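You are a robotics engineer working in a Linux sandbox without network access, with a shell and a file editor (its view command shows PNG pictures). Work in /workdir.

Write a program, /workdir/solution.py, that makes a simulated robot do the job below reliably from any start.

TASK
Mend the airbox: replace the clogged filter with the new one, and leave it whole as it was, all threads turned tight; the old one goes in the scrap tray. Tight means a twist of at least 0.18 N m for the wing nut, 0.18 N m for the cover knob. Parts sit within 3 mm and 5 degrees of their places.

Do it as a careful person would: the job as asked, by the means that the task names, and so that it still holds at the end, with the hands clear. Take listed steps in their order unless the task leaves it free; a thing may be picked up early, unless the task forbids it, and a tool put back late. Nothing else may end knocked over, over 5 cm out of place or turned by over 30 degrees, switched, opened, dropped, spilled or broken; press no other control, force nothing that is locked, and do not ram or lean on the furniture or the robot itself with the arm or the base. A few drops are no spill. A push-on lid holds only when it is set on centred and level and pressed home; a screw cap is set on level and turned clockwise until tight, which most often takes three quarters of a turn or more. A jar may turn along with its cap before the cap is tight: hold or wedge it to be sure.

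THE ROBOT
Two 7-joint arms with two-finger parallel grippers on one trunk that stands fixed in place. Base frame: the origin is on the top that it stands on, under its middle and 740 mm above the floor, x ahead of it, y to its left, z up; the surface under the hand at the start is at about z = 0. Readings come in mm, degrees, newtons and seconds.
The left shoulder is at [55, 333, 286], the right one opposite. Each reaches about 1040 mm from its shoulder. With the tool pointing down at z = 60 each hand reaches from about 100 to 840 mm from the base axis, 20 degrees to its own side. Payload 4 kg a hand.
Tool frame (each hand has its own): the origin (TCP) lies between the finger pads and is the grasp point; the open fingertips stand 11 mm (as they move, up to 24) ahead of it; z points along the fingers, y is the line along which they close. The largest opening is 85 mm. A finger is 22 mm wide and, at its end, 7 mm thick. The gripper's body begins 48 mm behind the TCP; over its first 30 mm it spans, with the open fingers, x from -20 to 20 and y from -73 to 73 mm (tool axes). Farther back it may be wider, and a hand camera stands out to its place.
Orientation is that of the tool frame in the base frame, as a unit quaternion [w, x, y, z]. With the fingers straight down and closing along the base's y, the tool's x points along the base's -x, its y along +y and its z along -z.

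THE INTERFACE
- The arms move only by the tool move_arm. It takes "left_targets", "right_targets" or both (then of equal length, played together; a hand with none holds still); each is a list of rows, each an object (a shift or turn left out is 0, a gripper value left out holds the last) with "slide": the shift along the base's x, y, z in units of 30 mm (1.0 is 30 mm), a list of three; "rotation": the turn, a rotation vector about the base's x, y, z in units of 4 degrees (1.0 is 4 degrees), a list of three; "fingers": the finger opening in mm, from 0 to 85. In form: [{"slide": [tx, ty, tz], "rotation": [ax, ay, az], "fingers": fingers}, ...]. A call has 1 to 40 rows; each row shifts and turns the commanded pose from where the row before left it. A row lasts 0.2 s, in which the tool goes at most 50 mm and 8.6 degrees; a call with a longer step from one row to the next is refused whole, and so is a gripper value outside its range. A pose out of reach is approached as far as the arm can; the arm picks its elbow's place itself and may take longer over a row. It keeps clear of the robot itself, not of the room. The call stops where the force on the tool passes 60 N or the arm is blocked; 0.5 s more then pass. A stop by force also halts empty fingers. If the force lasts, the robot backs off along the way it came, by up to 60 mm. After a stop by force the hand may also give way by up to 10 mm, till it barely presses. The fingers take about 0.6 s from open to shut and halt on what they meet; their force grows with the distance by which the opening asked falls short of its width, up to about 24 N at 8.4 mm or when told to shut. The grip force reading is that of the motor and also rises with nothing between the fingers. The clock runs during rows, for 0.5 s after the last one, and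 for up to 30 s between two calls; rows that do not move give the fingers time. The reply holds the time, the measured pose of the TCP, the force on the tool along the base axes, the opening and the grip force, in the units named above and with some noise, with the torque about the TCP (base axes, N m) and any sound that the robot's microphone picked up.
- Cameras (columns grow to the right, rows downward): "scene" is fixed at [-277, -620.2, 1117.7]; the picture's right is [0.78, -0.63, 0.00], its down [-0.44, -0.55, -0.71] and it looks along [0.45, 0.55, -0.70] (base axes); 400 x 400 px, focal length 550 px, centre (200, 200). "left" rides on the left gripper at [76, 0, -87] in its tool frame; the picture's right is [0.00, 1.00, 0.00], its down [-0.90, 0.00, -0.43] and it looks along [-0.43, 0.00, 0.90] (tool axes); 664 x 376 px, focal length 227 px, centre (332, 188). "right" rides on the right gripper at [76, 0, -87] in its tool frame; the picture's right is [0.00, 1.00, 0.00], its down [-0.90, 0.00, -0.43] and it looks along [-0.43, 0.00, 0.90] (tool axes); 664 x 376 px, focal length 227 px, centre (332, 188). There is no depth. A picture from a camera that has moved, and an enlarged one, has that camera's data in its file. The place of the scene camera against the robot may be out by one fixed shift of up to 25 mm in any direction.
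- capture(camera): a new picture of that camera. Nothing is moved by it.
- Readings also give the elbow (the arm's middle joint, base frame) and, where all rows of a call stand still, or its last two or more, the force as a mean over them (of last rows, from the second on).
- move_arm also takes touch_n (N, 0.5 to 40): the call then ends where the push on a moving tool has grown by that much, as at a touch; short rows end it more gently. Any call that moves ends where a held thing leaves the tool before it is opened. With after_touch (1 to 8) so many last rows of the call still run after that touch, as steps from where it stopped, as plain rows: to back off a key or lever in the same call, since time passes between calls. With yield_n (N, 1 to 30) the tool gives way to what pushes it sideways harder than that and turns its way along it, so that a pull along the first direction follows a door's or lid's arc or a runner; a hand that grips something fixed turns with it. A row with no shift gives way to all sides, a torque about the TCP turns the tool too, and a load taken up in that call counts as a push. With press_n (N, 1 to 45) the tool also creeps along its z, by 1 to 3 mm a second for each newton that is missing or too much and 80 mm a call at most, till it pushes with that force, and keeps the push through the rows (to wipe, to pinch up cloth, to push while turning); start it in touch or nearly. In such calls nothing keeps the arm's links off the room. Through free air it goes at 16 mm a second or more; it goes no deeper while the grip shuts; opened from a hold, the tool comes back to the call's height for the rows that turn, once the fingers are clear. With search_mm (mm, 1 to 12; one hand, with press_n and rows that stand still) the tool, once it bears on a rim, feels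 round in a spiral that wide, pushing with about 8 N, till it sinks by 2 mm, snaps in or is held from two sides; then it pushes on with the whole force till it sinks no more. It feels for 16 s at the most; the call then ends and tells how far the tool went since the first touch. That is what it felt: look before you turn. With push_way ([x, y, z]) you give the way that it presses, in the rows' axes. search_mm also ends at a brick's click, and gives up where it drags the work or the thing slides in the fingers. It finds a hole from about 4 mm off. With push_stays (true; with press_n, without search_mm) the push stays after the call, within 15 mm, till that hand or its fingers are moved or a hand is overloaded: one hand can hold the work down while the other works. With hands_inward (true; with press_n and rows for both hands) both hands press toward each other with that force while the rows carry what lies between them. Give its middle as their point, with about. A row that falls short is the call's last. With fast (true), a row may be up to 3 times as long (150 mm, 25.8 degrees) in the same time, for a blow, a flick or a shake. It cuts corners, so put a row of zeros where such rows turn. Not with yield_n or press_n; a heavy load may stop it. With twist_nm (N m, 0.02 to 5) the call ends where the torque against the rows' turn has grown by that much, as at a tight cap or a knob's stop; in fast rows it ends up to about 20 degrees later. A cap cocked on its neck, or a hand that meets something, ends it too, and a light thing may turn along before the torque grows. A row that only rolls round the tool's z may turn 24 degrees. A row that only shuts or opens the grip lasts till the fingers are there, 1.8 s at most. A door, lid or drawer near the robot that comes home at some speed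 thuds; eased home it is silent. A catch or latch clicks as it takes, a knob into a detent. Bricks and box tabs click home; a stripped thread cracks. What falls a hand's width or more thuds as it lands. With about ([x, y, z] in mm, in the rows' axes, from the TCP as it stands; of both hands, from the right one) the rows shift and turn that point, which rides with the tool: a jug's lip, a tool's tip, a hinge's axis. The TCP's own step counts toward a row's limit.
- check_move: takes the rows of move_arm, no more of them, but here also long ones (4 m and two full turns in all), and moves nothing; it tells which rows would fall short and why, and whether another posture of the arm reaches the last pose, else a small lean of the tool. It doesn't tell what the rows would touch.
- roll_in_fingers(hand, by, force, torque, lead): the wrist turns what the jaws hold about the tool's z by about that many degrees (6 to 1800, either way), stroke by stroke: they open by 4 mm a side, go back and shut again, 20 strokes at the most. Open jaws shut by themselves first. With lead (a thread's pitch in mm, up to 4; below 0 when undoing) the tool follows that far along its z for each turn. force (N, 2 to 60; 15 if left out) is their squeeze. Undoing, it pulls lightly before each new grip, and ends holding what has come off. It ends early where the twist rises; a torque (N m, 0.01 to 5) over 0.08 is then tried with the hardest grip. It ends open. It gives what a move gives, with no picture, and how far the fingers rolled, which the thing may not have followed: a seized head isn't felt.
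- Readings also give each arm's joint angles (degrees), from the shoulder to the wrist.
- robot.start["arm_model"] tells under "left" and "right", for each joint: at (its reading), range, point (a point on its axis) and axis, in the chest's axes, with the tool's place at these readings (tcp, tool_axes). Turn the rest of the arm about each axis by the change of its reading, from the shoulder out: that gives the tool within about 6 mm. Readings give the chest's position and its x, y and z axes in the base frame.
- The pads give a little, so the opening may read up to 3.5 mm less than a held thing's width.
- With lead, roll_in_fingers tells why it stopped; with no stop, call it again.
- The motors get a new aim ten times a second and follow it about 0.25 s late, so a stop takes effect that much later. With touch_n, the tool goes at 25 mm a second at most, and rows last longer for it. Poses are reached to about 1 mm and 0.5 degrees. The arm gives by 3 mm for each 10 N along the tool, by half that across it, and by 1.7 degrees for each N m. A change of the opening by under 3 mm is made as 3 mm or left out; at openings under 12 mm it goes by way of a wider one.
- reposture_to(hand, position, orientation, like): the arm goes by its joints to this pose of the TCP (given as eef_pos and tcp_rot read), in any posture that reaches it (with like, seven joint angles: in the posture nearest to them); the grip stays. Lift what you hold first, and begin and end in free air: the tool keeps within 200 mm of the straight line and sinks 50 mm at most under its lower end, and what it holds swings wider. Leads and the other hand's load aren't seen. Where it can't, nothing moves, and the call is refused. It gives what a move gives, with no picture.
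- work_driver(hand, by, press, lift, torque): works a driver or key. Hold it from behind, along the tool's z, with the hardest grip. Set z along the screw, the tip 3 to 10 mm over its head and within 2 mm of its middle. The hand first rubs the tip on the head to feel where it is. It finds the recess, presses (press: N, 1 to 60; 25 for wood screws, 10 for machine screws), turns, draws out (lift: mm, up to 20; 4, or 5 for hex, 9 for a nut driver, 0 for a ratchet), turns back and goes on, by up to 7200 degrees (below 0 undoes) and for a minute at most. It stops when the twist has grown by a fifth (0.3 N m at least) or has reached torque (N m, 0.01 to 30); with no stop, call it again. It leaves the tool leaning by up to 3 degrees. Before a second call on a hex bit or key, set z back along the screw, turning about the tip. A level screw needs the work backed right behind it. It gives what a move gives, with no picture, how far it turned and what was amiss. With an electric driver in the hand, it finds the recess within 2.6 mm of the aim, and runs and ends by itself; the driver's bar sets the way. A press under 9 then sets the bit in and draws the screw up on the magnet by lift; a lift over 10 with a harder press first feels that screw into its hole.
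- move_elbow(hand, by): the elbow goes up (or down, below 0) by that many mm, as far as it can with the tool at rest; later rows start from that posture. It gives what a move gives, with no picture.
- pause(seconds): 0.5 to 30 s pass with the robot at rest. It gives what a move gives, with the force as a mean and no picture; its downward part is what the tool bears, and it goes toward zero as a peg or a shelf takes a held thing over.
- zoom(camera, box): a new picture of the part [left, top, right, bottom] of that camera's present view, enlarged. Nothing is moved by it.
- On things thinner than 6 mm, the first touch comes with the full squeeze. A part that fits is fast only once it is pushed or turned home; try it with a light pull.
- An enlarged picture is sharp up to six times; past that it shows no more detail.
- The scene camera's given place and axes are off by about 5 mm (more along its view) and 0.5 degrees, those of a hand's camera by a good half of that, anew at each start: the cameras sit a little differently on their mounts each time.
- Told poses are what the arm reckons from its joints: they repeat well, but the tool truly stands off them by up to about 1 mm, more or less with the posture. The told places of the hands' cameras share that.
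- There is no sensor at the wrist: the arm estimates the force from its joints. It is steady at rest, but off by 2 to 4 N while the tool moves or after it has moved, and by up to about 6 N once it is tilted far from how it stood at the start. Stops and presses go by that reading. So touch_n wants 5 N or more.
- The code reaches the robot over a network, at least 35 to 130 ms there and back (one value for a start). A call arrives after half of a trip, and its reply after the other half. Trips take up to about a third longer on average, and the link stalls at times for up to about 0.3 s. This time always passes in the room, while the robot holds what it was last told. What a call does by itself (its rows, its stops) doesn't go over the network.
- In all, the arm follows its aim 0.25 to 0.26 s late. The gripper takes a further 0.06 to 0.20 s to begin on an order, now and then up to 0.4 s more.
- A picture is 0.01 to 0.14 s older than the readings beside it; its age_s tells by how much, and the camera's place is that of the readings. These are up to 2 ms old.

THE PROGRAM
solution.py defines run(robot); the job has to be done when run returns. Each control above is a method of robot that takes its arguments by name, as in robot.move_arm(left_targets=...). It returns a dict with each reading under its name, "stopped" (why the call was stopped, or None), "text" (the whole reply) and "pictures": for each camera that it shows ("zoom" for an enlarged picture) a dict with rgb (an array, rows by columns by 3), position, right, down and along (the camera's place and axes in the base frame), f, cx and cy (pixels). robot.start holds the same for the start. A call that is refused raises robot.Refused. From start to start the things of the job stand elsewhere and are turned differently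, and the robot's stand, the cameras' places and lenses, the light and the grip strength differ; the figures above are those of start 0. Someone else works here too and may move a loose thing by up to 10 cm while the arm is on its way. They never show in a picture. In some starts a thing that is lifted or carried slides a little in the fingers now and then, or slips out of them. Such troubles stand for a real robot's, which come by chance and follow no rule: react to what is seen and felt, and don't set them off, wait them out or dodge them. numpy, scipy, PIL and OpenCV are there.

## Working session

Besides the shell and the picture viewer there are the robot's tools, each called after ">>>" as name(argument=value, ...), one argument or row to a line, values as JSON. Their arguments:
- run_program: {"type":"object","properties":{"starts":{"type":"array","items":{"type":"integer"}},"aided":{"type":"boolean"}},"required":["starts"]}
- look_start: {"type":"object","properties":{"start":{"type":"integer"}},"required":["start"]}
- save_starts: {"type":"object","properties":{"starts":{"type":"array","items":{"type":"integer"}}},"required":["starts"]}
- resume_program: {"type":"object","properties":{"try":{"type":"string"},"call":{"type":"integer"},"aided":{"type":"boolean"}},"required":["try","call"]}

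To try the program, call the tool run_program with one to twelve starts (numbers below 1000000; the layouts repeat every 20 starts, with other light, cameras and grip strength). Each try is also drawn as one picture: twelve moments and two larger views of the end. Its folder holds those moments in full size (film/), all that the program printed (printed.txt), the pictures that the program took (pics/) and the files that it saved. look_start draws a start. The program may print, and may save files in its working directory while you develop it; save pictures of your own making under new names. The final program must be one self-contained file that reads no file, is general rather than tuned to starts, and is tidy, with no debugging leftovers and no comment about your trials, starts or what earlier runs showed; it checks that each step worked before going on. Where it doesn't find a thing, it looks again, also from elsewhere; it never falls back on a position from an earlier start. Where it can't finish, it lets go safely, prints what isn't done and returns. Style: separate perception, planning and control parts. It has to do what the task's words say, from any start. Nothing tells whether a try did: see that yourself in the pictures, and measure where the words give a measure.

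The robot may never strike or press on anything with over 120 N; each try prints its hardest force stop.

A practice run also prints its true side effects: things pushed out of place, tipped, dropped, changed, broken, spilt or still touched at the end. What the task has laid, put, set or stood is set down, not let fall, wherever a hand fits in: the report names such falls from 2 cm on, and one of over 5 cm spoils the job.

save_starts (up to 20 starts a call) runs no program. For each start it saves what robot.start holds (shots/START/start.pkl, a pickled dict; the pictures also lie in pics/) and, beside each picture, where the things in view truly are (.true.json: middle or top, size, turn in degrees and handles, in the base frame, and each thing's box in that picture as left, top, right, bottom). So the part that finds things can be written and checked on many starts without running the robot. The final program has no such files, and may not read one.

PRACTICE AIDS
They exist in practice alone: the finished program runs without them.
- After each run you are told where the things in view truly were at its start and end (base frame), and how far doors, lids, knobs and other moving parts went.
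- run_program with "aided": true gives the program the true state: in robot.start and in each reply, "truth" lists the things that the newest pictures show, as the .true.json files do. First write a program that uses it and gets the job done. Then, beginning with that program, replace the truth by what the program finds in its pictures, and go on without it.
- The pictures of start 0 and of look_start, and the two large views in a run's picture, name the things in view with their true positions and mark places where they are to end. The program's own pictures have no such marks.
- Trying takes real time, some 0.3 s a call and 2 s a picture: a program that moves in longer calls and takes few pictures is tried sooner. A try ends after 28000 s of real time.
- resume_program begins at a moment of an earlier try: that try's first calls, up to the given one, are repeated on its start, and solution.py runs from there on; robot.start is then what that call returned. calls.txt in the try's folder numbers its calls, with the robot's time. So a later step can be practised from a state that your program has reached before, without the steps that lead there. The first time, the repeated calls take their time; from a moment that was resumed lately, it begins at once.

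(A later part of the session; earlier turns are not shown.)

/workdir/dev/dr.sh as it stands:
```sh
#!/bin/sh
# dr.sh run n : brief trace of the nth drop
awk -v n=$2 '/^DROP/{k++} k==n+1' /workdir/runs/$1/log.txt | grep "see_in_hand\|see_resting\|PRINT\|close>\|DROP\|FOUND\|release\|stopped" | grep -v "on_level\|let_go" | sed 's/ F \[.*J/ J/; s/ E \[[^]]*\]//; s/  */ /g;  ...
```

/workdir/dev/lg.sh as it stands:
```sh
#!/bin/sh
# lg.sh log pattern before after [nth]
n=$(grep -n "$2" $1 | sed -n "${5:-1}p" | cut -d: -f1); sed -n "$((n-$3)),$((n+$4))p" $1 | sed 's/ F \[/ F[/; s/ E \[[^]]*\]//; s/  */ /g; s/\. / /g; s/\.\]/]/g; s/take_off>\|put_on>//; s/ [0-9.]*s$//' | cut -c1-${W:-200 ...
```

```bash
cd /workdir; W=210 dev/lg.sh runs/027_start114/log.txt "found no way" 16 2 | grep -v on_level; echo; W=210 dev/lg.sh runs/027_start57/log.txt "found no way" 5 0 | grep -v on_level;  echo; W=210 dev/lg.sh runs/027_start57/log.txt "did not get" 9 0 | grep -v on_level
```

```text
 v077 fit_resting recover>locate>inspect>see_resting wing nut met 0.61 [ 339.83 -183.66 7.51] tilt 97.1 spin 5 col 0.92 T [340.0, -183.0, 7.0] [-6.0, 20.0] -10.0 97
FOUND wing nut [ 339.81 -183.4 6.93] tilt 97
#394 t678 r recover>take_loose>carry_aside>grasp>travel>rest>fly>rise 7 [ 339.1 -172 369.7] yaw 90 w 85.2 F[ 0.3 -0.4 1.5] Mz -0.22 J [ 27 1 -3 94 0 85 -120] 
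#395 t685 r recover>take_loose>carry_aside>grasp>travel>rest>fly>swing [360.1, -329.9, 420.0] J [11.9, -2.2, 11.4, 88.0, 0.6, 94.1, -0.7] like [ 1 -2 0 88 0 94 -1] 
#396 t688 l recover>take_loose>carry_aside>grasp>travel>cross 9 [311.5 166.5 357.6] yaw 128 w 53.1 F[-1.4 -0.6 1.5] Mz -0.02 J [ 1 5 -37 94 4 89 14] 
#397 t692 l recover>take_loose>carry_aside>grasp>travel>cross 8 [ 342.1 -181.3 301.5] yaw 82 w 53.1 F[ 1.3 17.8 -3.5] Mz 0.49 J [ 51 56 -60 33 51 113 19] 
#398 t693 l recover>take_loose>carry_aside>grasp>travel>cross>move 1 [ 341.7 -181.6 301.8] yaw 82 w 53.1 F[ 1 16.4 -3.9] Mz 0.44 J [ 50 56 -60 34 51 112 19] 
#399 t694 l recover>take_loose>carry_aside>grasp>travel>cross>move 1 [ 341.7 -181.6 301.7] yaw 82 w 53.1 F[ 0.9 16.5 -3.9] Mz 0.45 J [ 50 56 -60 34 51 112 19] 
#400 t695 l recover>take_loose>carry_aside>grasp>travel>cross>move 1 [ 341.7 -181.6 301.7] yaw 82 w 53.1 F[ 0.9 16.5 -3.8] Mz 0.43 J [ 50 56 -60 34 51 112 19] 
PRINT wing nut: the left arm did not get where it was sent
#401 t696 r let_go>withdraw>fingers 3 [ 360.2 -337.3 422.2] yaw 179 w 83.7 F[ -0.6 -17 4.4] Mz -0.06 J [11 -2 12 88 -0 94 1] 
#402 t697 r let_go>withdraw>rise 1 [ 360.2 -337.3 422.2] yaw 179 w 83.7 F[ -0.6 -16.9 4.3] Mz -0.05 J [11 -2 12 88 -0 94 1] 
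#403 t699 l let_go>withdraw>fingers 3 [ 341.8 -181.8 301.7] yaw 82 w 61.2 F[ 0.5 16.2 -3.8] Mz 0.41 J [ 50 56 -60 34 51 112 19] 
#404 t699 l let_go>withdraw>rise 1 [ 341.8 -181.8 301.8] yaw 82 w 61.2 F[ 0.7 16.1 -3.8] Mz 0.43 J [ 50 56 -60 34 51 112 19] 
#405 t701 l recover>locate>inspect>travel>rest>fly>rise 2 [ 342.4 -179.5 317.1] yaw 82 w 85.2 F[ -2.4 22.2 -18 ] Mz 0.26 J [ 61 52 -15 26 18 113 32] 
PRINT wing nut: it found no way there; nothing moved
#406 t702 r let_go>withdraw>fingers 3 [ 361.8 -340.1 429.6] yaw 179 w 84.3 F[ 0.4 -23 18.5] Mz -0.25 J [10 -3 14 87 -2 95 2] 
#407 t703 r let_go>withdraw>rise 1 [ 361.8 -340.1 429.6] yaw 179 w 84.3 F[ 0.3 -23 18.5] Mz -0.25 J [10 -3 14 87 -2 95 2] 

#787 t1260 r let_go>withdraw>fingers 3 [ 360.4 -329.7 419.3] yaw 180 w 84.7 F[-1 1.6 -0.5] Mz 0.05 J [ 5 -2 5 88 0 94 -0] 
#788 t1260 r let_go>withdraw>rise 1 [ 360.4 -329.7 419.3] yaw 180 w 84.7 F[-1 1.6 -0.5] Mz 0.05 J [ 5 -2 5 88 0 94 -0] 
#789 t1262 l let_go>withdraw>fingers 3 [ 395.6 -211.7 24.8] yaw 25 w 46.4 F[-1.3 1 1.2] Mz -0.14 J [ 63 74 -38 57 77 88 46] 
#790 t1265 l let_go>withdraw>rise 12 [ 395.3 -211.2 200.4] yaw 25 w 46.4 F[-2.3 2 -0.8] Mz -0.21 J [ 63 61 -40 52 72 99 59] 
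#791 t1266 l recover>locate>sightings>travel>rest>fly>rise 4 [ 395.9 -212.3 349.6] yaw 24 w 84.5 F[ -1 1.6 -15.4] Mz -0.22 J [ 70 58 -36 25 75 113 85] 
PRINT wing nut: it found no way there; nothing moved

#313 t520 l recover>locate>sightings>travel>move 1 [264 372.2 260 ] yaw -100 w 85.1 F[-1.9 0.1 -2.1] Mz -0.19 J [-49 -16 -38 126 -0 63 -68] 
 v060 fit_resting recover>locate>sightings>scan retainer met 0.78 [264.45 372.16 8.35] tilt 0.0 spin -87 col 1.00 T [263.0, 374.0, 6.0] [0.0, 11.0] 137.0 0
#316 t521 l recover>locate>inspect>travel>rest>fly>rise 3 [263.6 372.4 370.6] yaw -100 w 85.1 F[-1.4 -0.8 -1.7] Mz 0.02 J [-47 -20 -30 108 -1 85 -62] 
#317 t527 l recover>locate>inspect>travel>rest>fly>swing [280.1, 560.6, 419.5] J [-47.8, 0.7, -1.2, 85.2, 0.0, 94.1, 46.6] like [-46 0 0 86 0 94 46] 
#318 t531 r recover>locate>inspect>travel>cross 9 [313.6 17.7 356.8] yaw -119 w 41.6 F[-1.3 0.1 0.5] Mz -0.18 J [ 33 12 -26 85 5 76 3] 
#319 t534 r recover>locate>inspect>travel>cross 9 [267 357.5 292.6] yaw -59 w 41.6 F[-2.3 -1.1 1.3] Mz -0.12 J [ 68 66 -34 1 21 104 49] 
#320 t536 r recover>locate>inspect>travel>cross>move 1 [267.2 357.4 293.1] yaw -59 w 41.6 F[-2.4 -1.3 1.7] Mz -0.15 J [ 68 65 -34 1 21 104 49] 
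#321 t536 r recover>locate>inspect>travel>cross>move 1 [266.2 359.5 291.6] yaw -58 w 41.6 F[-1.9 -1.4 1.6] Mz -0.11 J [ 68 66 -34 1 21 104 49] 
#322 t537 r recover>locate>inspect>travel>cross>move 1 [267 360.1 291.7] yaw -58 w 41.6 F[-1.9 -1.3 1.4] Mz -0.1 J [ 68 66 -34 1 21 104 49] 
PRINT looking for the retainer: the right arm did not get where it was sent
```

```bash
cd /workdir; W=150 dev/dr.sh 027_start43 2 | grep -v "feel_down\|release" | head -36
```

```text
DROP cover knob [340 110 106.85] 30
 v141  see_resting cover knob met 0.46 [365.59 73.02 10.86] tilt 178.9 spin 93 T [365, 73, 12] [0, 23] -127 180
FOUND cover knob [365.78 73.37 11.8 ] tilt 179
#523 t1042 r carry_aside>grasp>close>fingers 3 [360 81.1 25.5] yaw -56 w 34.5 J [ 60 55 -11 81 33 63 37.] 
 v142  carry_aside>see_in_hand cover knob met [0.45, 0.45, 0.45] [364.59 72.83 33.97] tilt 178.6 spin -117 T [365, 73, 22] [11, 34] -127 180
 v144  carry_aside>park>see_in_hand cover knob met [0.49, 0.49, 0.49] [351.17 133.87 56.53] tilt 120.8 spin 83 T [360, 129, 51] [26, 76] 74 121
 v146  see_resting cover knob met 0.2 [364.99 117.9 20.93] tilt 88.9 spin 68 T [380, 114, 12] [0, 23] 68 180
 v150  see_resting cover knob met 0.49 [379.73 113.9 10.94] tilt 178.8 spin -169 T [380, 114, 12] [0, 23] 68 180
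#556 t1096 r carry_aside>grasp>close>fingers 3 [371.9 119.9 27.5] yaw -40 w 34.5 J [ 59 56 -16 78 40 62 47.] 
 v151  carry_aside>see_in_hand cover knob met [0.42, 0.42, 0.42] [379.28 113.12 34.73] tilt 179 spin -140 T [379, 113, 24] [12, 35] 68 180
 v153  carry_aside>park>see_in_hand cover knob met [0.46, 0.46, 0.46] [337.37 159.45 55.38] tilt 120.9 spin -135 T [339, 170, 50] [25, 75] 0 121
 v155  see_resting cover knob met 0.12 [335.96 185.11 10.58] tilt 0 spin 3 T [342, 194, 12] [0, 23] 5 180
 v178  see_resting cover knob met 0.54 [341.98 194.17 10.64] tilt 178.9 spin -128 T [342, 194, 12] [0, 23] 5 180
#613 t1215 r carry_aside>grasp>close>fingers 3 [344.5 187.2 25.7] yaw 112 w 34.5 J [ 60 51 17 92 -58 41 -73.] 
 v179  carry_aside>see_in_hand cover knob met [0.45, 0.46, 0.45] [342.29 194.03 35.39] tilt 178.7 spin 178 T [342, 195, 24] [12, 35] 5 180
 v181  carry_aside>park>see_in_hand cover knob met [0.45, 0.45, 0.44] [337.67 161.43 55.82] tilt 120.8 spin -26 T [339, 171, 50] [25, 75] 163 121
 v183  see_resting cover knob met 0.09 [335.98 190.99 12.51] tilt 178.2 spin 91 T [340, 203, 12] [0, 23] 161 180
 v206  see_resting cover knob met 0.54 [340.28 202.9 10.45] tilt 178.8 spin -127 T [340, 203, 12] [0, 23] 161 180
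#671 t1344 l carry_aside>grasp>close>fingers 3 [340 194.4 25.9] yaw 89 w 34.5 J [ 19 47 -34 119 52 55 -1.] 
 v207  carry_aside>see_in_hand cover knob met [0.46, 0.46, 0.45] [339.95 199.84 35.53] tilt 179.4 spin -156 T [340, 203, 24] [12, 35] 161 180
 v209  carry_aside>park>see_in_hand cover knob met [0.51, 0.51, 0.5] [354.78 163.39 57.66] tilt 120.6 spin -50 T [360, 169, 48] [24, 73] -41 121
 v211  see_resting cover knob met 0.53 [369.76 188.61 10.82] tilt 178.9 spin -175 T [369, 189, 12] [0, 23] -46 180
#702 t1403 l carry_aside>grasp>close>fingers 3 [366.5 180.5 26.5] yaw 62 w 34.5 J [ 40 40 -9 123 52 38 23.] 
 v212  carry_aside>see_in_hand cover knob met [0.52, 0.52, 0.52] [368.75 186.33 35.37] tilt 179.8 spin 145 T [371, 188, 23] [12, 35] -46 180
 v214  carry_aside>park>see_in_hand cover knob met [0.52, 0.52, 0.52] [355.45 163.19 58.34] tilt 120.1 spin -45 T [360, 170, 49] [24, 74] 143 121
 v216  see_resting cover knob met 0.13 [365.26 187.85 11.27] tilt 0 spin 25 T [373, 195, 12] [0, 23] 132 180
 v275  see_resting cover knob met 0.51 [373.35 195.09 10.81] tilt 179 spin -71 T [373, 195, 12] [0, 23] 132 180
#803 t1644 r carry_aside>grasp>close>fingers 3 [372.6 185.8 26.3] yaw 96 w 34.5 J [ 60 50 17 94 -61 34 -84.] 
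 v276  carry_aside>see_in_hand cover knob met [0.43, 0.43, 0.44] [371.27 194.94 35.17] tilt 179.2 spin 135 T [372, 195, 24] [12, 35] 132 180
 v278  carry_aside>park>see_in_hand cover knob met [0.46, 0.45, 0.45] [338.57 159.56 57.37] tilt 120.4 spin -48 T [338, 169, 51] [24, 79] -30 121
 v280  see_resting cover knob met 0.51 [334.25 188.71 10.9 ] tilt 179.1 spin -120 T [334, 189, 12] [0, 23] -51 180
PRINT cover knob: it could not be got hold of from above
 v282  see_resting cover knob met 0.53 [334.68 188.7 11.01] tilt 178.9 spin -128 T [334, 189, 12] [0, 23] -51 180
FOUND cover knob [334.43 188.95 11.78] tilt 179
#839 t1706 l carry_aside>grasp>close>fingers 3 [334.7 180.3 25.8] yaw 93 w 34.5 J [ 32 43 -16 116 37 48 9.] 
 v283  carry_aside>see_in_hand cover knob met [0.46, 0.46, 0.47] [333.99 185.58 35.14] tilt 179 spin 95 T [334, 188, 23] [12, 35] -51 180
```

```bash
cd /workdir; wc -l src/*; cat dev/build.sh; cat src/a_head.py src/b_shape.py src/c_parts.py
```

```text
   124 src/a_head.py
   108 src/b_shape.py
   113 src/c_parts.py
    96 src/d_view.py
    84 src/e_fit.py
   233 src/f_find.py
   292 src/g_plan.py
   187 src/h_hand.py
   684 src/i_job.py
    64 src/z_dev.py
    20 src/zz_chaos.txt
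    28 src/zz_drops.txt
     9 src/zz_elbow.txt
  2042 total
#!/bin/sh
# build.sh [dev]  -> solution.py
cd /workdir/src; cat [a-y]_*.py > /workdir/dev/clean.py
if [ "$1" = dev ]; then cat /workdir/dev/clean.py z_dev.py $2 > ../solution.py; else cp /workdir/dev/clean.py ../solution.py; fi
cd /tmp && python3 -c "exec(compile(open('/workdir/solution.py').read(),'s','exec'))" && wc -l /workdir/dev/clean.py
"""Mend the airbox: swap the clogged filter for the new one and screw it all together again.

The file has five parts: geometry, the parts' models, perception, planning, control, and
last the job itself.  Lengths are in mm, angles in degrees, places in the base frame.
"""
import functools
import itertools
from dataclasses import dataclass

import cv2
import numpy as np
from scipy import ndimage
from scipy.spatial.transform import Rotation


# ======================================================================================
# Geometry
# ======================================================================================

UP = np.array([0.0, 0.0, 1.0])


def turn(vector):
    """Rotation matrix of a rotation vector."""
    return Rotation.from_rotvec(np.asarray(vector, float), degrees=True).as_matrix()


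def turn_vector(matrix):
    return Rotation.from_matrix(matrix).as_rotvec(degrees=True)


def yaw_of(matrix):
    """The part of a rotation that is about the vertical."""
    _, _, z, w = Rotation.from_matrix(matrix).as_quat()
    return wrap(2 * np.degrees(np.arctan2(z, w)))


def wrap(angle, period=360.0):
    return (angle + period / 2) % period - period / 2


def bearing(vector):
    return np.degrees(np.arctan2(vector[1], vector[0]))


def heading(angle):
    return np.array([np.cos(np.radians(angle)), np.sin(np.radians(angle)), 0.0])


def unit(vectors):
    return vectors / (np.linalg.norm(vectors, axis=-1, keepdims=True) + 1e-12)


def apart(a, b):
    """Distance of two places, seen from above."""
    return float(np.hypot(a[0] - b[0], a[1] - b[1]))


def level(place, z):
    return np.array([place[0], place[1], z], float)


class Pose:
    """A rigid frame; calling it carries points from the frame to its parent."""

    def __init__(self, p=(0, 0, 0), R=None):
        self.p = np.array(p, float)
        self.R = np.eye(3) if R is None else R

    def __call__(self, points):
        return np.asarray(points, float) @ self.R.T + self.p

    def __matmul__(self, other):
        return Pose(self(other.p), self.R @ other.R)

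    def inverse(self):
        return Pose(-self.p @ self.R, self.R.T)

    def moved(self, shift, rotation=(0, 0, 0)):
        return Pose(self.p + shift, turn(rotation) @ self.R)

    def angle_to(self, other):
        return np.linalg.norm(turn_vector(other.R @ self.R.T))

    @property
    def axis(self):
        return self.R[:, 2]

    @property
    def tilt(self):
        return np.degrees(np.arccos(np.clip(self.R[2, 2], -1, 1)))

    @property
    def spin(self):
        return yaw_of(self.R)


def upright(place, spin=0.0):
    return Pose(place, turn(UP * spin))


def cheapest(options):
    """Of tuples that begin with a number, the one with the least."""
    return min(options, key=lambda option: option[0])


def likeliest(options):
    return max(options, key=lambda option: option[0])


def disc(radius):
    return cv2.getStructuringElement(cv2.MORPH_ELLIPSE, (2 * int(radius) + 1,) * 2)


DOWN = np.diag([-1.0, 1.0, -1.0])


def tool_pose(place, yaw, lean=0.0):
    """The fingers point down, turned by yaw and leaning about the line they close along."""
    return Pose(place, turn(UP * yaw) @ turn([0, lean, 0]) @ DOWN)


def tool_yaw(tool):
    return yaw_of(tool.R @ DOWN)


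# ======================================================================================
# Models of the parts
# ======================================================================================

class Outline2D:
    """A polygon that tells quickly which points lie well inside it."""

    CELL = 0.1

    def __init__(self, corners):
        self.corners = np.array(corners, float)
        self.origin = self.corners.min(0) - 1
        cells = np.round((self.corners - self.origin) / self.CELL).astype(np.int32)
        mask = cv2.fillPoly(np.zeros(cells.max(0)[::-1] + 10, np.uint8), [cells], 1)
        self.mask = cv2.erode(mask, np.ones((7, 7), np.uint8)) > 0

    def holds(self, a, b):
        rows, columns = self.mask.shape
        i = np.clip(((b - self.origin[1]) / self.CELL + 0.5).astype(int), 0, rows - 1)
        j = np.clip(((a - self.origin[0]) / self.CELL + 0.5).astype(int), 0, columns - 1)
        return self.mask[i, j]

    def sides(self):
        return zip(self.corners, np.roll(self.corners, -1, 0))


def sample_line(start, end, spacing):
    """Rows of point and direction along a straight edge."""
    start, end = np.asarray(start, float), np.asarray(end, float)
    count = max(1, round(np.linalg.norm(end - start) / spacing))
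    points = start + np.outer((np.arange(count) + 0.5) / count, end - start)
    return np.hstack([points, np.tile(unit(end - start), (count, 1))])


class Prism:
    """A polygon drawn out between two levels; `order` puts its three axes on x, y, z."""

    def __init__(self, corners, low, high, order=(0, 1, 2)):
        self.outline, self.low, self.high, self.order = Outline2D(corners), low, high, list(order)

    def holds(self, points):
        a, b, c = (points[..., k] for k in np.argsort(self.order))
        return self.outline.holds(a, b) & (c > self.low + 0.3) & (c < self.high - 0.3)

    def edges(self, spacing):
        lines = []
        for a, b in self.outline.sides():
            lines += [([*a, c], [*b, c]) for c in (self.low, self.high)]
            lines.append(([*a, self.low], [*a, self.high]))
        return np.vstack([sample_line(np.take(a, self.order), np.take(b, self.order), spacing)
                          for a, b in lines])


class Shape:
    """A turned body, given by its anticlockwise (radius, height) section, plus prisms."""

    def __init__(self, section, prisms=(), period=None):
        self.section, self.prisms, self.period = Outline2D(section), prisms, period
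        outlines = [self.section] + [prism.outline for prism in prisms]
        self.spacing = 0.5 + max(outline.corners[:, 0].max() for outline in outlines) / 20
        edges = [prism.edges(self.spacing) for prism in prisms]
        for radius, z in self.section.corners[self.section.corners[:, 0] > 0]:
            angle = np.linspace(0, 2 * np.pi, max(24, int(6.3 * radius / self.spacing)), False)
            c, s, o = np.cos(angle), np.sin(angle), 0 * angle
            edges.append(np.column_stack([radius * c, radius * s, z + o, -s, c, o]))
        self.edges = np.vstack(edges)
        self.points = self.edges[:, :3]
        self.radius = np.hypot(*self.points[:, :2].T).max()
        self.height = self.points[:, 2].max()
        self.middle = UP * (self.height + self.points[:, 2].min()) / 2
        self.bound = np.linalg.norm(self.points - self.middle, axis=1).max()
        lattice = np.mgrid[-1:1:25j, -1:1:25j, 0:1:25j].reshape(3, -1).T * self.points.max(0)
        self.bulk = lattice[self.holds(lattice)]

    def holds(self, points):
        inside = self.section.holds(np.hypot(points[..., 0], points[..., 1]), points[..., 2])
        for prism in self.prisms:
            inside |= prism.holds(points)
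        return inside

    def lowest(self, pose):
        return pose(self.points)[:, 2].min()

    def resting(self, R, place):
        """The pose, turned by R, that rests on the level of this place with its middle over it."""
        return Pose(place - level(R @ self.middle, self.lowest(Pose(R=R))), R)

    def hides(self, points, eye):
        """Which points this body hides from the eye (all in its own frame)."""
        rays = unit(eye - points)
        nearest = np.einsum("ij,ij->i", self.middle - points, rays)
        steps = np.maximum(nearest[:, None] + np.arange(-self.bound, self.bound, 0.7), 0)
        return self.holds(points[:, None] + steps[..., None] * rays[:, None]).any(1)

    def contour(self, eye):
        """Rows of point and direction on the edges and side lines that the eye sees."""
        rows = [self.edges]
        for (r0, z0), (r1, z1) in self.section.sides():
            if z1 - z0 < 2 or r0 <= 0:
                continue
            cosine = (r0 + (r1 - r0) * (eye[2] - z0) / (z1 - z0)) / (np.hypot(*eye[:2]) + 1e-9)
            for side in (-1, 1) if abs(cosine) < 1 else ():
                out = heading(bearing(eye) + side * np.degrees(np.arccos(cosine)))
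                rows.append(sample_line(r0 * out + z0 * UP, r1 * out + z1 * UP, self.spacing))
        rows = np.vstack(rows)
        return rows[~self.hides(rows[:, :3], eye)]


def star(points, outer, inner):
    return [(outer, inner)[k % 2] * heading(180 * k / points)[:2] for k in range(2 * points)]


def fingertip(opening):
    """How far the fingertips stand ahead of the TCP at this opening."""
    return float(np.interp(opening, [20, 36, 50, 58, 70, 85], [24.5, 23.3, 21.2, 19.6, 16.4, 11]))


WING = [(6, 2), (10, 2), (18.3, 10.3), (18.6, 17), (15, 19), (10, 18), (6, 10)]
KNOB_SHAPE = Shape([(3, 0), (8.8, 0), (8.8, 12), (0, 12), (0, 10), (3, 10)],
                   [Prism(star(10, 18.55, 15.85), 11, 22.9)], period=36)
COVER_SHAPE = Shape([(39, 0), (41, 0), (41, 56), (27, 66), (27, 86), (25, 88), (3.7, 88),
                     (3.7, 86), (25, 85), (25, 65), (39, 55)])
NUT_SHAPE = Shape([(4.3, 0), (8, 0), (7.05, 9), (4.3, 9)],
                  [Prism([(side * x, z) for x, z in WING], -1.6, 1.6, (0, 2, 1)) for side in (1, -1)],
                  period=180)
RETAINER_SHAPE = Shape([(5.2, 0), (26.05, 0), (26.05, 2), (12, 2), (12, 11), (5.2, 11)])
FILTER_SHAPE = Shape([(13.25, 0), (29, 0), (29, 3.5), (28, 3.5), (28, 46.5), (29, 46.5), (29, 49.7),
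                      (13.25, 50)])
STUD_SHAPE = Shape([(0, -98), (3, -98), (3, -42), (4.1, -42), (4.1, -28.6), (2.6, -28.6), (2.6, -14.5),
                    (3, -14.5), (3, -0.6), (2.45, 0), (0, 0)])
TRAY_SHAPE = Shape([(0, 0), (1, 0), (0, 1)],
                   [Prism([(75, -53), (75, 53), (68, 60), (-68, 60), (-75, 53), (-75, -53), (-68, -60),
                           (68, -60)], 28, 30)], period=180)
STUD_TOP = 134.0
TRAY_FLOOR = 4.0
# The airbox from its stud towards the carburettor: from, to, half width and height of plate, pipe and carburettor.
AIRBOX = ((-70, 180, 55, 5), (0, 115, 17, 58), (110, 178, 44, 72))
DISH_RADIUS, DISH_TOP = 48.0, 41.0


@dataclass(eq=False)
class Colour:
    """A colour, measured against the table's grey."""
    redness: tuple          # range of log(red / green)
    yellowness: tuple       # range of log(green / blue)
    light: float = 0.0      # least brightness


RED = Colour((0.35, 9), (-0.2, 0.16))
ORANGE = Colour((0.25, 9), (0.17, 9))
BRASS = Colour((-0.1, 0.24), (0.17, 9))
BROWN = Colour((0.07, 0.26), (0.04, 0.22))
GREY = Colour((-0.15, 0.15), (-0.15, 0.15))
TABLE = Colour((-0.3, 0.3), (-0.3, 0.3), light=0.42)
PALE = Colour((-0.15, 0.15), (-0.15, 0.15), light=1.1)


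@dataclass(eq=False)
class Part:
    name: str
    shape: Shape
    colour: Colour
    seat: float = 0.0       # height of its foot in the airbox
    pinch: float = 0.0      # height over its foot at which the pads take it
    bite: float = 0.0       # how far the fingertips reach past that
    width: float = 0.0      # what the jaws then read
    opening: float = 0.0    # opening to come down on it with
    pitch: float = 0.0      # of its thread, if it has one
    thread: float = 0.0     # height of its foot where the thread begins to take
    deck: float = 0.0       # height of its flat top in the airbox
    rests: tuple = ()       # tilt and roll of the other ways in which it can lie
    waist: tuple = ()       # when it lies: where along its axis the pads take it, and its width there
    recovers: float = 32.0  # the greatest tilt from which it still comes to stand
    pose: Pose = None       # where it was last seen
    lost: bool = False      # whether it has left that place
    fell: bool = False      # whether it came to its place by a fall

    @property
    def middle(self):
        return self.pose(self.shape.middle)

    @property
    def foot(self):
        return self.shape.lowest(self.pose)

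    @property
    def lies(self):
        return self.pose.tilt > 35

    @property
    def righted(self):
        """Its pose if it stood upright where it is."""
        return self.shape.resting(turn(UP * self.pose.spin), level(self.middle, self.foot))

    def girth(self, tool):
        """The jaws' width on it, as it is now, with the tool at this pose."""
        if not self.lies:
            return self.width
        return self.shape.height if abs(tool.R[:, 1] @ self.pose.axis) > 0.5 else self.waist[1]

    def gape(self, tool):
        """The opening to come down on it with."""
        return min(85, 1.3 * self.girth(tool) + 6) if self.lies else self.opening


def make_parts():
    """Knob, cover, wing nut, retainer, old filter, new filter, tray."""
    as_filter = dict(seat=36, pinch=40, bite=9, width=57.8, opening=82, deck=86, rests=((90, 0),), waist=(36, 57))
    return (Part("cover knob", KNOB_SHAPE, GREY, seat=124, pinch=16, bite=9.5, width=35.3, opening=54, pitch=1.0,
                 thread=129.6, rests=((51, 18), (90, 18), (180, 0)), waist=(17, 36), recovers=20),
            Part("cover", COVER_SHAPE, RED, seat=36, pinch=79, bite=8, width=53.8, opening=76, deck=124,
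                 rests=((90, 0), (115, 0)), waist=(79, 54)),
            Part("wing nut", NUT_SHAPE, BRASS, seat=97, pinch=5, bite=3, width=14.6, opening=46, pitch=1.25,
                 thread=104.8, rests=((96, 73), (96, 107), (118, 90), (180, 0)), waist=(14, 36)),
            Part("retainer", RETAINER_SHAPE, GREY, seat=86, pinch=7, bite=2.5, width=24, opening=42, deck=88,
                 rests=((180, 0), (147, 0)), waist=(1, 52), recovers=76),
            Part("clogged filter", FILTER_SHAPE, BROWN, **as_filter),
            Part("new filter", FILTER_SHAPE, ORANGE, **as_filter),
            Part("scrap tray", TRAY_SHAPE, TABLE))
```

```bash
cd /workdir; cat src/g_plan.py
```

```text
# ======================================================================================
# Planning
# ======================================================================================

BLOCKED = 50            # a cost that tells of the gripper coming too near to something
HIGH = 420.0            # the TCP's height over everything on the table
LEAST_LEAN, MOST_LEAN = -48, 72       # of the tool at the table; more lean raises the camera
LEANS = (0, -15, 15, -25, 25, -35, 35)      # tried on a standing part
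HOVER = 100.0           # how far over its place the hand first looks whether that is free
SHOVE = 60.0            # how far a hemmed-in part is pushed


class Reach:
    """What one arm reaches with its elbow up."""

    def __init__(self, model, chest):
        points = np.array(model["point"], float)
        self.shoulder = points[1] + chest
        self.sense = np.sign(model["axis"][0][2])      # the two arms count their joints opposite ways
        self.upper = np.linalg.norm(points[3] - points[1])
        self.fore = np.linalg.norm(points[5] - points[3])
        self.hand = np.linalg.norm(model["tcp"] - points[5])

    def to_wrist(self, tool):
        return tool.p - self.hand * tool.axis - self.shoulder

    def easy_yaw(self, tool):
        """The tool's yaw at which the last joint is in the middle of its range."""
        return bearing(self.to_wrist(tool)) + 180

    def posture(self, tool):
        """The joint angles with the whole arm in one upright plane; None out of reach."""
        span = self.to_wrist(tool)
        length = np.linalg.norm(span)
        if not 275 < length < self.upper + self.fore - 35:
            return None
        rise = np.degrees(np.arcsin(span[2] / length))
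        shoulder, wrist = (np.degrees(np.arccos((near ** 2 + length ** 2 - far ** 2) / (2 * near * length)))
                           for near, far in ((self.upper, self.fore), (self.fore, self.upper)))
        forearm = heading(bearing(span)) * np.cos(np.radians(rise - wrist)) + UP * np.sin(np.radians(rise - wrist))
        bend = np.degrees(np.arccos(np.clip(forearm @ tool.axis, -1, 1)))
        twist = wrap(tool_yaw(tool) - self.easy_yaw(tool))
        return [self.sense * bearing(span), 90 - rise - shoulder, 0, shoulder + wrist, 0, bend, self.sense * twist]

    def elbow(self, tool):
        """The elbow's place in that posture."""
        swing, tip = np.array((self.posture(tool) or [0, 90])[:2]) * [self.sense, 1]
        return self.shoulder + self.upper * (heading(swing) * np.sin(np.radians(tip)) + UP * np.cos(np.radians(tip)))

    def forearm(self, tool):
        """Points along the forearm's middle."""
        return np.linspace(self.elbow(tool), self.shoulder + self.to_wrist(tool), 8)

    def strain(self, tool, twist=True):
        """Near 0 for an easy pose, more towards the joints' limits, infinite past them."""
        joints = self.posture(tool)
        if joints is None or joints[5] > 112:
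            return np.inf
        stretch = np.linalg.norm(self.to_wrist(tool)) - 480
        return (stretch / 190) ** 6 + (joints[5] / 105) ** 8 + twist * (joints[6] / 130) ** 6

    def effort(self, tool):
        """The strain of coming down to this pose from above."""
        return max(self.strain(tool), self.strain(tool.moved(UP * HOVER)))


@functools.lru_cache(maxsize=64)
def gripper_points(opening):
    """Points on the underside of the gripper, in the tool frame."""
    tip, jaw = fingertip(opening), opening / 2
    slabs = [((-11, 11), (jaw, jaw + 9), tip), ((-11, 11), (jaw + 9, jaw + 22), tip - 16),
             ((-14, 14), (jaw + 22, min(73, jaw + 40)), -20), ((-20, 20), (0, 73), -48),
             ((-45, 45), (0, 50), -78), ((50, 100), (0, 35), -68), ((-80, 80), (0, 50), -160),
             ((-50, 50), (0, 50), -225), ((-50, 50), (0, 50), -290)]
    points = np.vstack([np.mgrid[x0:x1:(2 + (x1 - x0) // 14) * 1j, y0:y1:(2 + (y1 - y0) // 14) * 1j,
                                 z:z:1j].reshape(3, -1).T for (x0, x1), (y0, y1), z in slabs])
    return np.vstack([points, points * [1, -1, 1]])


def grip_on(part, pose, yaw, lean=0.0):
    """The tool's pose for holding a part that stands, if need be a little askew."""
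    axis = tool_pose(pose.p, yaw, lean).axis
    corner = part.bite * np.cos(np.radians(lean)) + 9 * abs(np.sin(np.radians(lean)))
    pinch = part.pinch + max(0.0, corner - max(part.bite, part.pinch - 2))
    askew = Pose(pose.p, pose.R @ turn(-UP * pose.spin))
    return askew @ tool_pose(UP * pinch - (fingertip(part.width) - part.bite) * axis, yaw, lean)


def standing_grips(part, pose, lean):
    """Cost, tool pose and opening of the ways to hold a standing part with the jaws flat on it."""
    return [((lean / 25) ** 2, grip_on(part, pose, pose.spin + yaw, lean), part.opening)
            for yaw in range(0, 360, part.shape.period or 15)]


def pinch_at(point, height, width, yaw, lean, aside=0.0):
    """The tool's pose for pinching a point this high over the floor, that far aside of the pads' middle.

    None if the fingers cannot get down to it.
    """
    slant, tool = np.radians(abs(lean)), tool_pose(point, yaw, lean)
    bite = min(9.0, (height - 0.2 - (11 - aside) * np.sin(slant)) / np.cos(slant))
    uphill = tool.R[:, 0] * np.sign(tool.R[2, 0])
    tool = tool.moved(aside * uphill - (fingertip(width) - bite) * tool.axis)
    return tool if bite > 0.8 and tool(gripper_points(width))[:, 2].min() > point[2] - height else None


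def lying_grips(part):
    """Groups of like ways to hold a lying part (cost, tool pose, opening); leaning the tool over then raises it."""
    (along, width), pose, groups = part.waist, part.pose, []
    winged = part.shape.period == 180
    waist = pose(UP * along) - UP * winged * abs(pose.R[2, 0]) * width / 2
    flats = bearing(pose.R[:, int(winged)]) + np.arange(0, 360, part.shape.period or 30)
    ways = [bearing(pose.axis)] if pose.tilt < 168 else flats
    for lean, sign, aside in itertools.product((0, 12, 24, 35, 43, 52, 60), (1, -1), (0, 7)):
        tools = [pinch_at(waist, waist[2] - part.foot, width, way + 180 * (sign < 0), sign * lean, aside) for way in ways]
        if all(tools):
            hold = tools[0].inverse() @ pose
            cost = setback(part, hold, stance(part.shape, hold, width)) + (lean / 45) ** 2 + aside / 3
            groups.append([(cost, tool, part.gape(tool)) for tool in tools])
    if 80 < pose.tilt < 125 and part.shape.height < 70:
        tools = [pinch_at(part.middle, part.middle[2] - part.foot, part.shape.height, ways[0] + side, lean)
                 for side in (-90, 90) for lean in (0, 20, -20)]
        groups.append([(35 + (180 - tool.tilt) / 10, tool, part.gape(tool)) for tool in tools if tool])
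    return groups


def all_grips(part):
    return sum(lying_grips(part) if part.lies else [standing_grips(part, part.pose, lean) for lean in LEANS], [])


def stance(shape, hold, width, most=MOST_LEAN):
    """The tool's pose that sets a held part down at the origin, as nearly upright as the gripper allows."""
    x, y, z = DOWN @ hold.axis
    needed = -np.degrees(np.arctan2(x, z)) * (abs(y) < 0.5)
    first, points = np.clip(needed, LEAST_LEAN, most), gripper_points(width)
    for lean in np.linspace(first, 0, 1 + int(abs(first) // 2.5)):
        R = tool_pose(UP, 0, lean).R @ hold.R
        R = turn(UP * yaw_of(R)) if lean == needed and abs(y) < 0.5 else R
        tool = shape.resting(R, np.zeros(3)) @ hold.inverse()
        heights = tool(points)[:, 2]
        gap = max(0.0, -heights.min())
        if gap < 9 and heights[points[:, 2] < -40].min() + gap > 4:
            break
    return tool.moved(UP * gap)


def setback(part, hold, tool):
    """The cost of letting go of a part with the tool at this pose: high if it will not come to stand."""
    tilt = (tool @ hold).tilt
    return (5 * tilt / part.recovers if tilt <= part.recovers else 16 + tilt / 15) + ((180 - tool.tilt) / 45) ** 2


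def settings(part, hold, width, yaw):
    """Cost, tool pose and opening of the ways to set a held part down at the origin, coming with this yaw."""
    stances = [stance(part.shape, hold, width, most) for most in (MOST_LEAN, 55, 35)]
    stances = [tool for k, tool in enumerate(stances) if k == 0 or tool.angle_to(stances[k - 1]) > 1]
    ways = []
    for tool, turned in itertools.product(stances, range(-180, 180, 30)):
        wanted = 180 * ((tool @ hold).tilt > part.recovers)     # if it will still lie, offer its other end
        ways.append((setback(part, hold, tool) + abs(wrap(turned - wanted)) / 60,
                     upright(np.zeros(3), yaw + turned) @ tool, min(85, width + 25)))
    return ways


def glide(start, goal, yaw_change, step):
    """Poses on the line from start to goal, at most a row apart; the yaw goes the way given."""
    leans = [turn(-UP * tool_yaw(pose)) @ pose.R for pose in (start, goal)]
    tipping, way = turn_vector(leans[1] @ leans[0].T), goal.p - start.p
    count = int(np.ceil(max(np.linalg.norm(way) / step, (abs(yaw_change) + np.linalg.norm(tipping)) / 8, 1)))
    return [Pose(start.p + share * way,
                 turn(UP * (tool_yaw(start) + share * yaw_change)) @ turn(share * tipping) @ leans[0])
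            for share in np.arange(1, count + 1) / count]


def detour(start, goal, yaw_change, step, aside):
    """Like glide, but the tool first steps aside and comes out of a steep lean, and goes back last."""
    far = abs(yaw_change) > 25 or apart(start.p, goal.p) > 80
    first, last = ((tool_pose(pose.p, tool_yaw(pose)) if far and pose.tilt < 150 else pose).moved(aside)
                   for pose in (start, goal))
    out, back = (glide(a, b, 0, step) if apart(a.p, b.p) + a.angle_to(b) > 0.01 else []
                 for a, b in ((start, first), (last, goal)))
    return out + glide(first, last, yaw_change, step) + back


def at_least(pose, z):
    return Pose(level(pose.p, max(pose.p[2], z)), pose.R)


class Terrain:
    """What is in the way when one part is handled: the table's map and all other parts."""

    MARGINS = ((5, 60.0), (15, 4.0), (30, 1.0))     # mm, and the cost of coming nearer than that

    def __init__(self, table, stud, parts, strays):
        self.table, self.stud = table, stud
        heights = np.maximum(table.heights, np.float32(40 * strays) * table.strays)
        heights[table.around(stud, 10)] = STUD_TOP
        for part in parts:
            points = part.pose(part.shape.points)
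            corners = cv2.convexHull(np.column_stack(table.cells(points)[::-1]).astype(np.int32))
            stroke = 1 if part.shape is TRAY_SHAPE else cv2.FILLED
            cells = cv2.drawContours(np.zeros(table.SIZE, np.uint8), [corners], 0, 1, stroke) > 0
            heights[cells] = np.maximum(heights[cells], points[:, 2].max())
        self.heights = heights
        self.room = ndimage.distance_transform_edt(heights == 0) * table.CELL
        self.grown = [cv2.dilate(heights, disc(margin / table.CELL)) for margin, _ in self.MARGINS]
        self.wide = cv2.dilate(heights, disc(55 / table.CELL))

    def crowding(self, tool, opening):
        points = tool(gripper_points(opening))
        cells = self.table.cells(points)
        return sum(cost * ((grown[cells] > 0) & (points[:, 2] < grown[cells] + margin / 2)).any()
                   for grown, (margin, cost) in zip(self.grown, self.MARGINS))

    def arm_crowding(self, reach, tool):
        points = reach.forearm(tool)
        return 60.0 * (points[:, 2] < self.wide[self.table.cells(points)] + 60).any()

    def route(self, reach, start, goal, yaw_change, points):
        """The best way for these points of the tool over and round everything: its cost, height and step aside."""
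        options, lowest = [], min(start.p[2], goal.p[2])
        for aside in [np.zeros(3)] + [length * heading(a) for length in (50, 110) for a in range(0, 360, 45)]:
            if options and cheapest(options)[0] < lowest + np.linalg.norm(aside):
                break
            path = [start] + detour(start, goal, yaw_change, 12, aside)
            places = np.array([pose(points) for pose in path])
            depths = np.array([pose.p[2] for pose in path])[:, None] - places[..., 2]
            for grown, risk in ((self.grown[1], 0), (self.grown[0], 80), (self.heights, 160)):
                z = max(lowest, min((grown[self.table.cells(places)] + 10 + depths).max(), HIGH))
                flown = [at_least(start, z)] + detour(at_least(start, z), at_least(goal, z), yaw_change, 45, aside)[::2]
                strain = min(100, max(reach.strain(pose, twist=False) for pose in flown))
                options.append((z + risk + np.linalg.norm(aside) + 10 * strain, z, aside))
        return cheapest(options)

    def best_grip(self, reach, grips, yaw=None, shunned=()):
        """Cost and tool pose of the best of these grips, near this yaw and unlike the shunned ones."""
        options = [(np.inf, None)]
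        for cost, tool, opening in grips:
            cost += reach.effort(tool) + (0 if yaw is None else abs(wrap(tool_yaw(tool) - yaw)) / 200)
            cost += 25 * sum(apart(tool.p, other.p) < 15 and tool.angle_to(other) < 25 for other in shunned)
            if cost < np.inf:
                options.append((cost + self.crowding(tool, opening) + self.arm_crowding(reach, tool), tool))
        return cheapest(options)

    def parkings(self, reach, ways, spots):
        """Cost and tool pose of the best of these ways at each of the handier spots, best first."""
        options, least = [], cheapest(ways)[0]
        for rank, spot in enumerate(spots):
            grips = [(cost + rank / 20, tool.moved(spot), opening) for cost, tool, opening in ways]
            options.append(self.best_grip(reach, grips))
            if rank > 30 and cheapest(options)[0] < least + rank / 20 + 2:
                break
        return sorted((option for option in options if option[1]), key=lambda option: option[0])

    def admits(self, eye, point):
        """Whether the point lies in the open, where the eye can see it."""
        return self.table.in_sight(eye, point[None], self.heights)[0]

    def shoves(self, part):
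        """Cost, tool pose and opening of the ways to set the shut fingers behind a part and push it into the open."""
        room = ndimage.distance_transform_edt(self.heights < part.foot + 3) * self.table.CELL
        outline, options = part.pose(part.shape.points) - part.middle, []
        for angle in range(0, 360, 15):
            way = heading(angle)
            ahead = room[self.table.cells(part.middle + way * np.linspace(0, SHOVE, 6)[:, None])]
            behind = part.middle + way * ((outline @ way).min() - 14)
            for side, rise in itertools.product((-90, 90), (3, 8)):
                tool = tool_pose(level(behind, part.foot + rise + fingertip(0)), angle + side)
                cost = max(self.crowding(tool.moved(way * SHOVE * share), 0) for share in (0.5, 1))
                if ahead.min() > min(ahead[0], part.shape.radius) - 4:
                    options.append((cost + rise / 3 + max(0, 70 - ahead[-1]) / 3, tool, 0))
        return options

    def low_places(self, near):
        """Places, nearest first, that between them take in the low things a part may have landed on."""
        places = self.table.places[(self.table.heights > 0) & (self.table.heights < 10)]
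        places, chosen = places[np.linalg.norm(places - near[:2], axis=1) < 200], []
        for place in places[np.argsort(np.linalg.norm(places - near[:2], axis=1))]:
            if all(apart(place, other) > 50 for other in chosen):
                chosen.append(level(place, 2))
        return chosen

    def free_spots(self, part, near):
        """Bare places to stand the part on, the handiest first."""
        places, room = self.table.places[::4, ::4].reshape(-1, 2), self.room[::4, ::4].ravel()
        to_stud = np.linalg.norm(places - self.stud[:2], axis=1)
        spare = room - part.shape.radius
        cost = (to_stud + np.linalg.norm(places - near[:2], axis=1)) / 2 + 4 * np.maximum(50 - spare, 0)
        usable = np.flatnonzero((spare > 22) & (to_stud > 85 + part.shape.radius) & (places[:, 0] > 170))
        return [level(places[k], 0) for k in usable[np.argsort(cost[usable])]]
```

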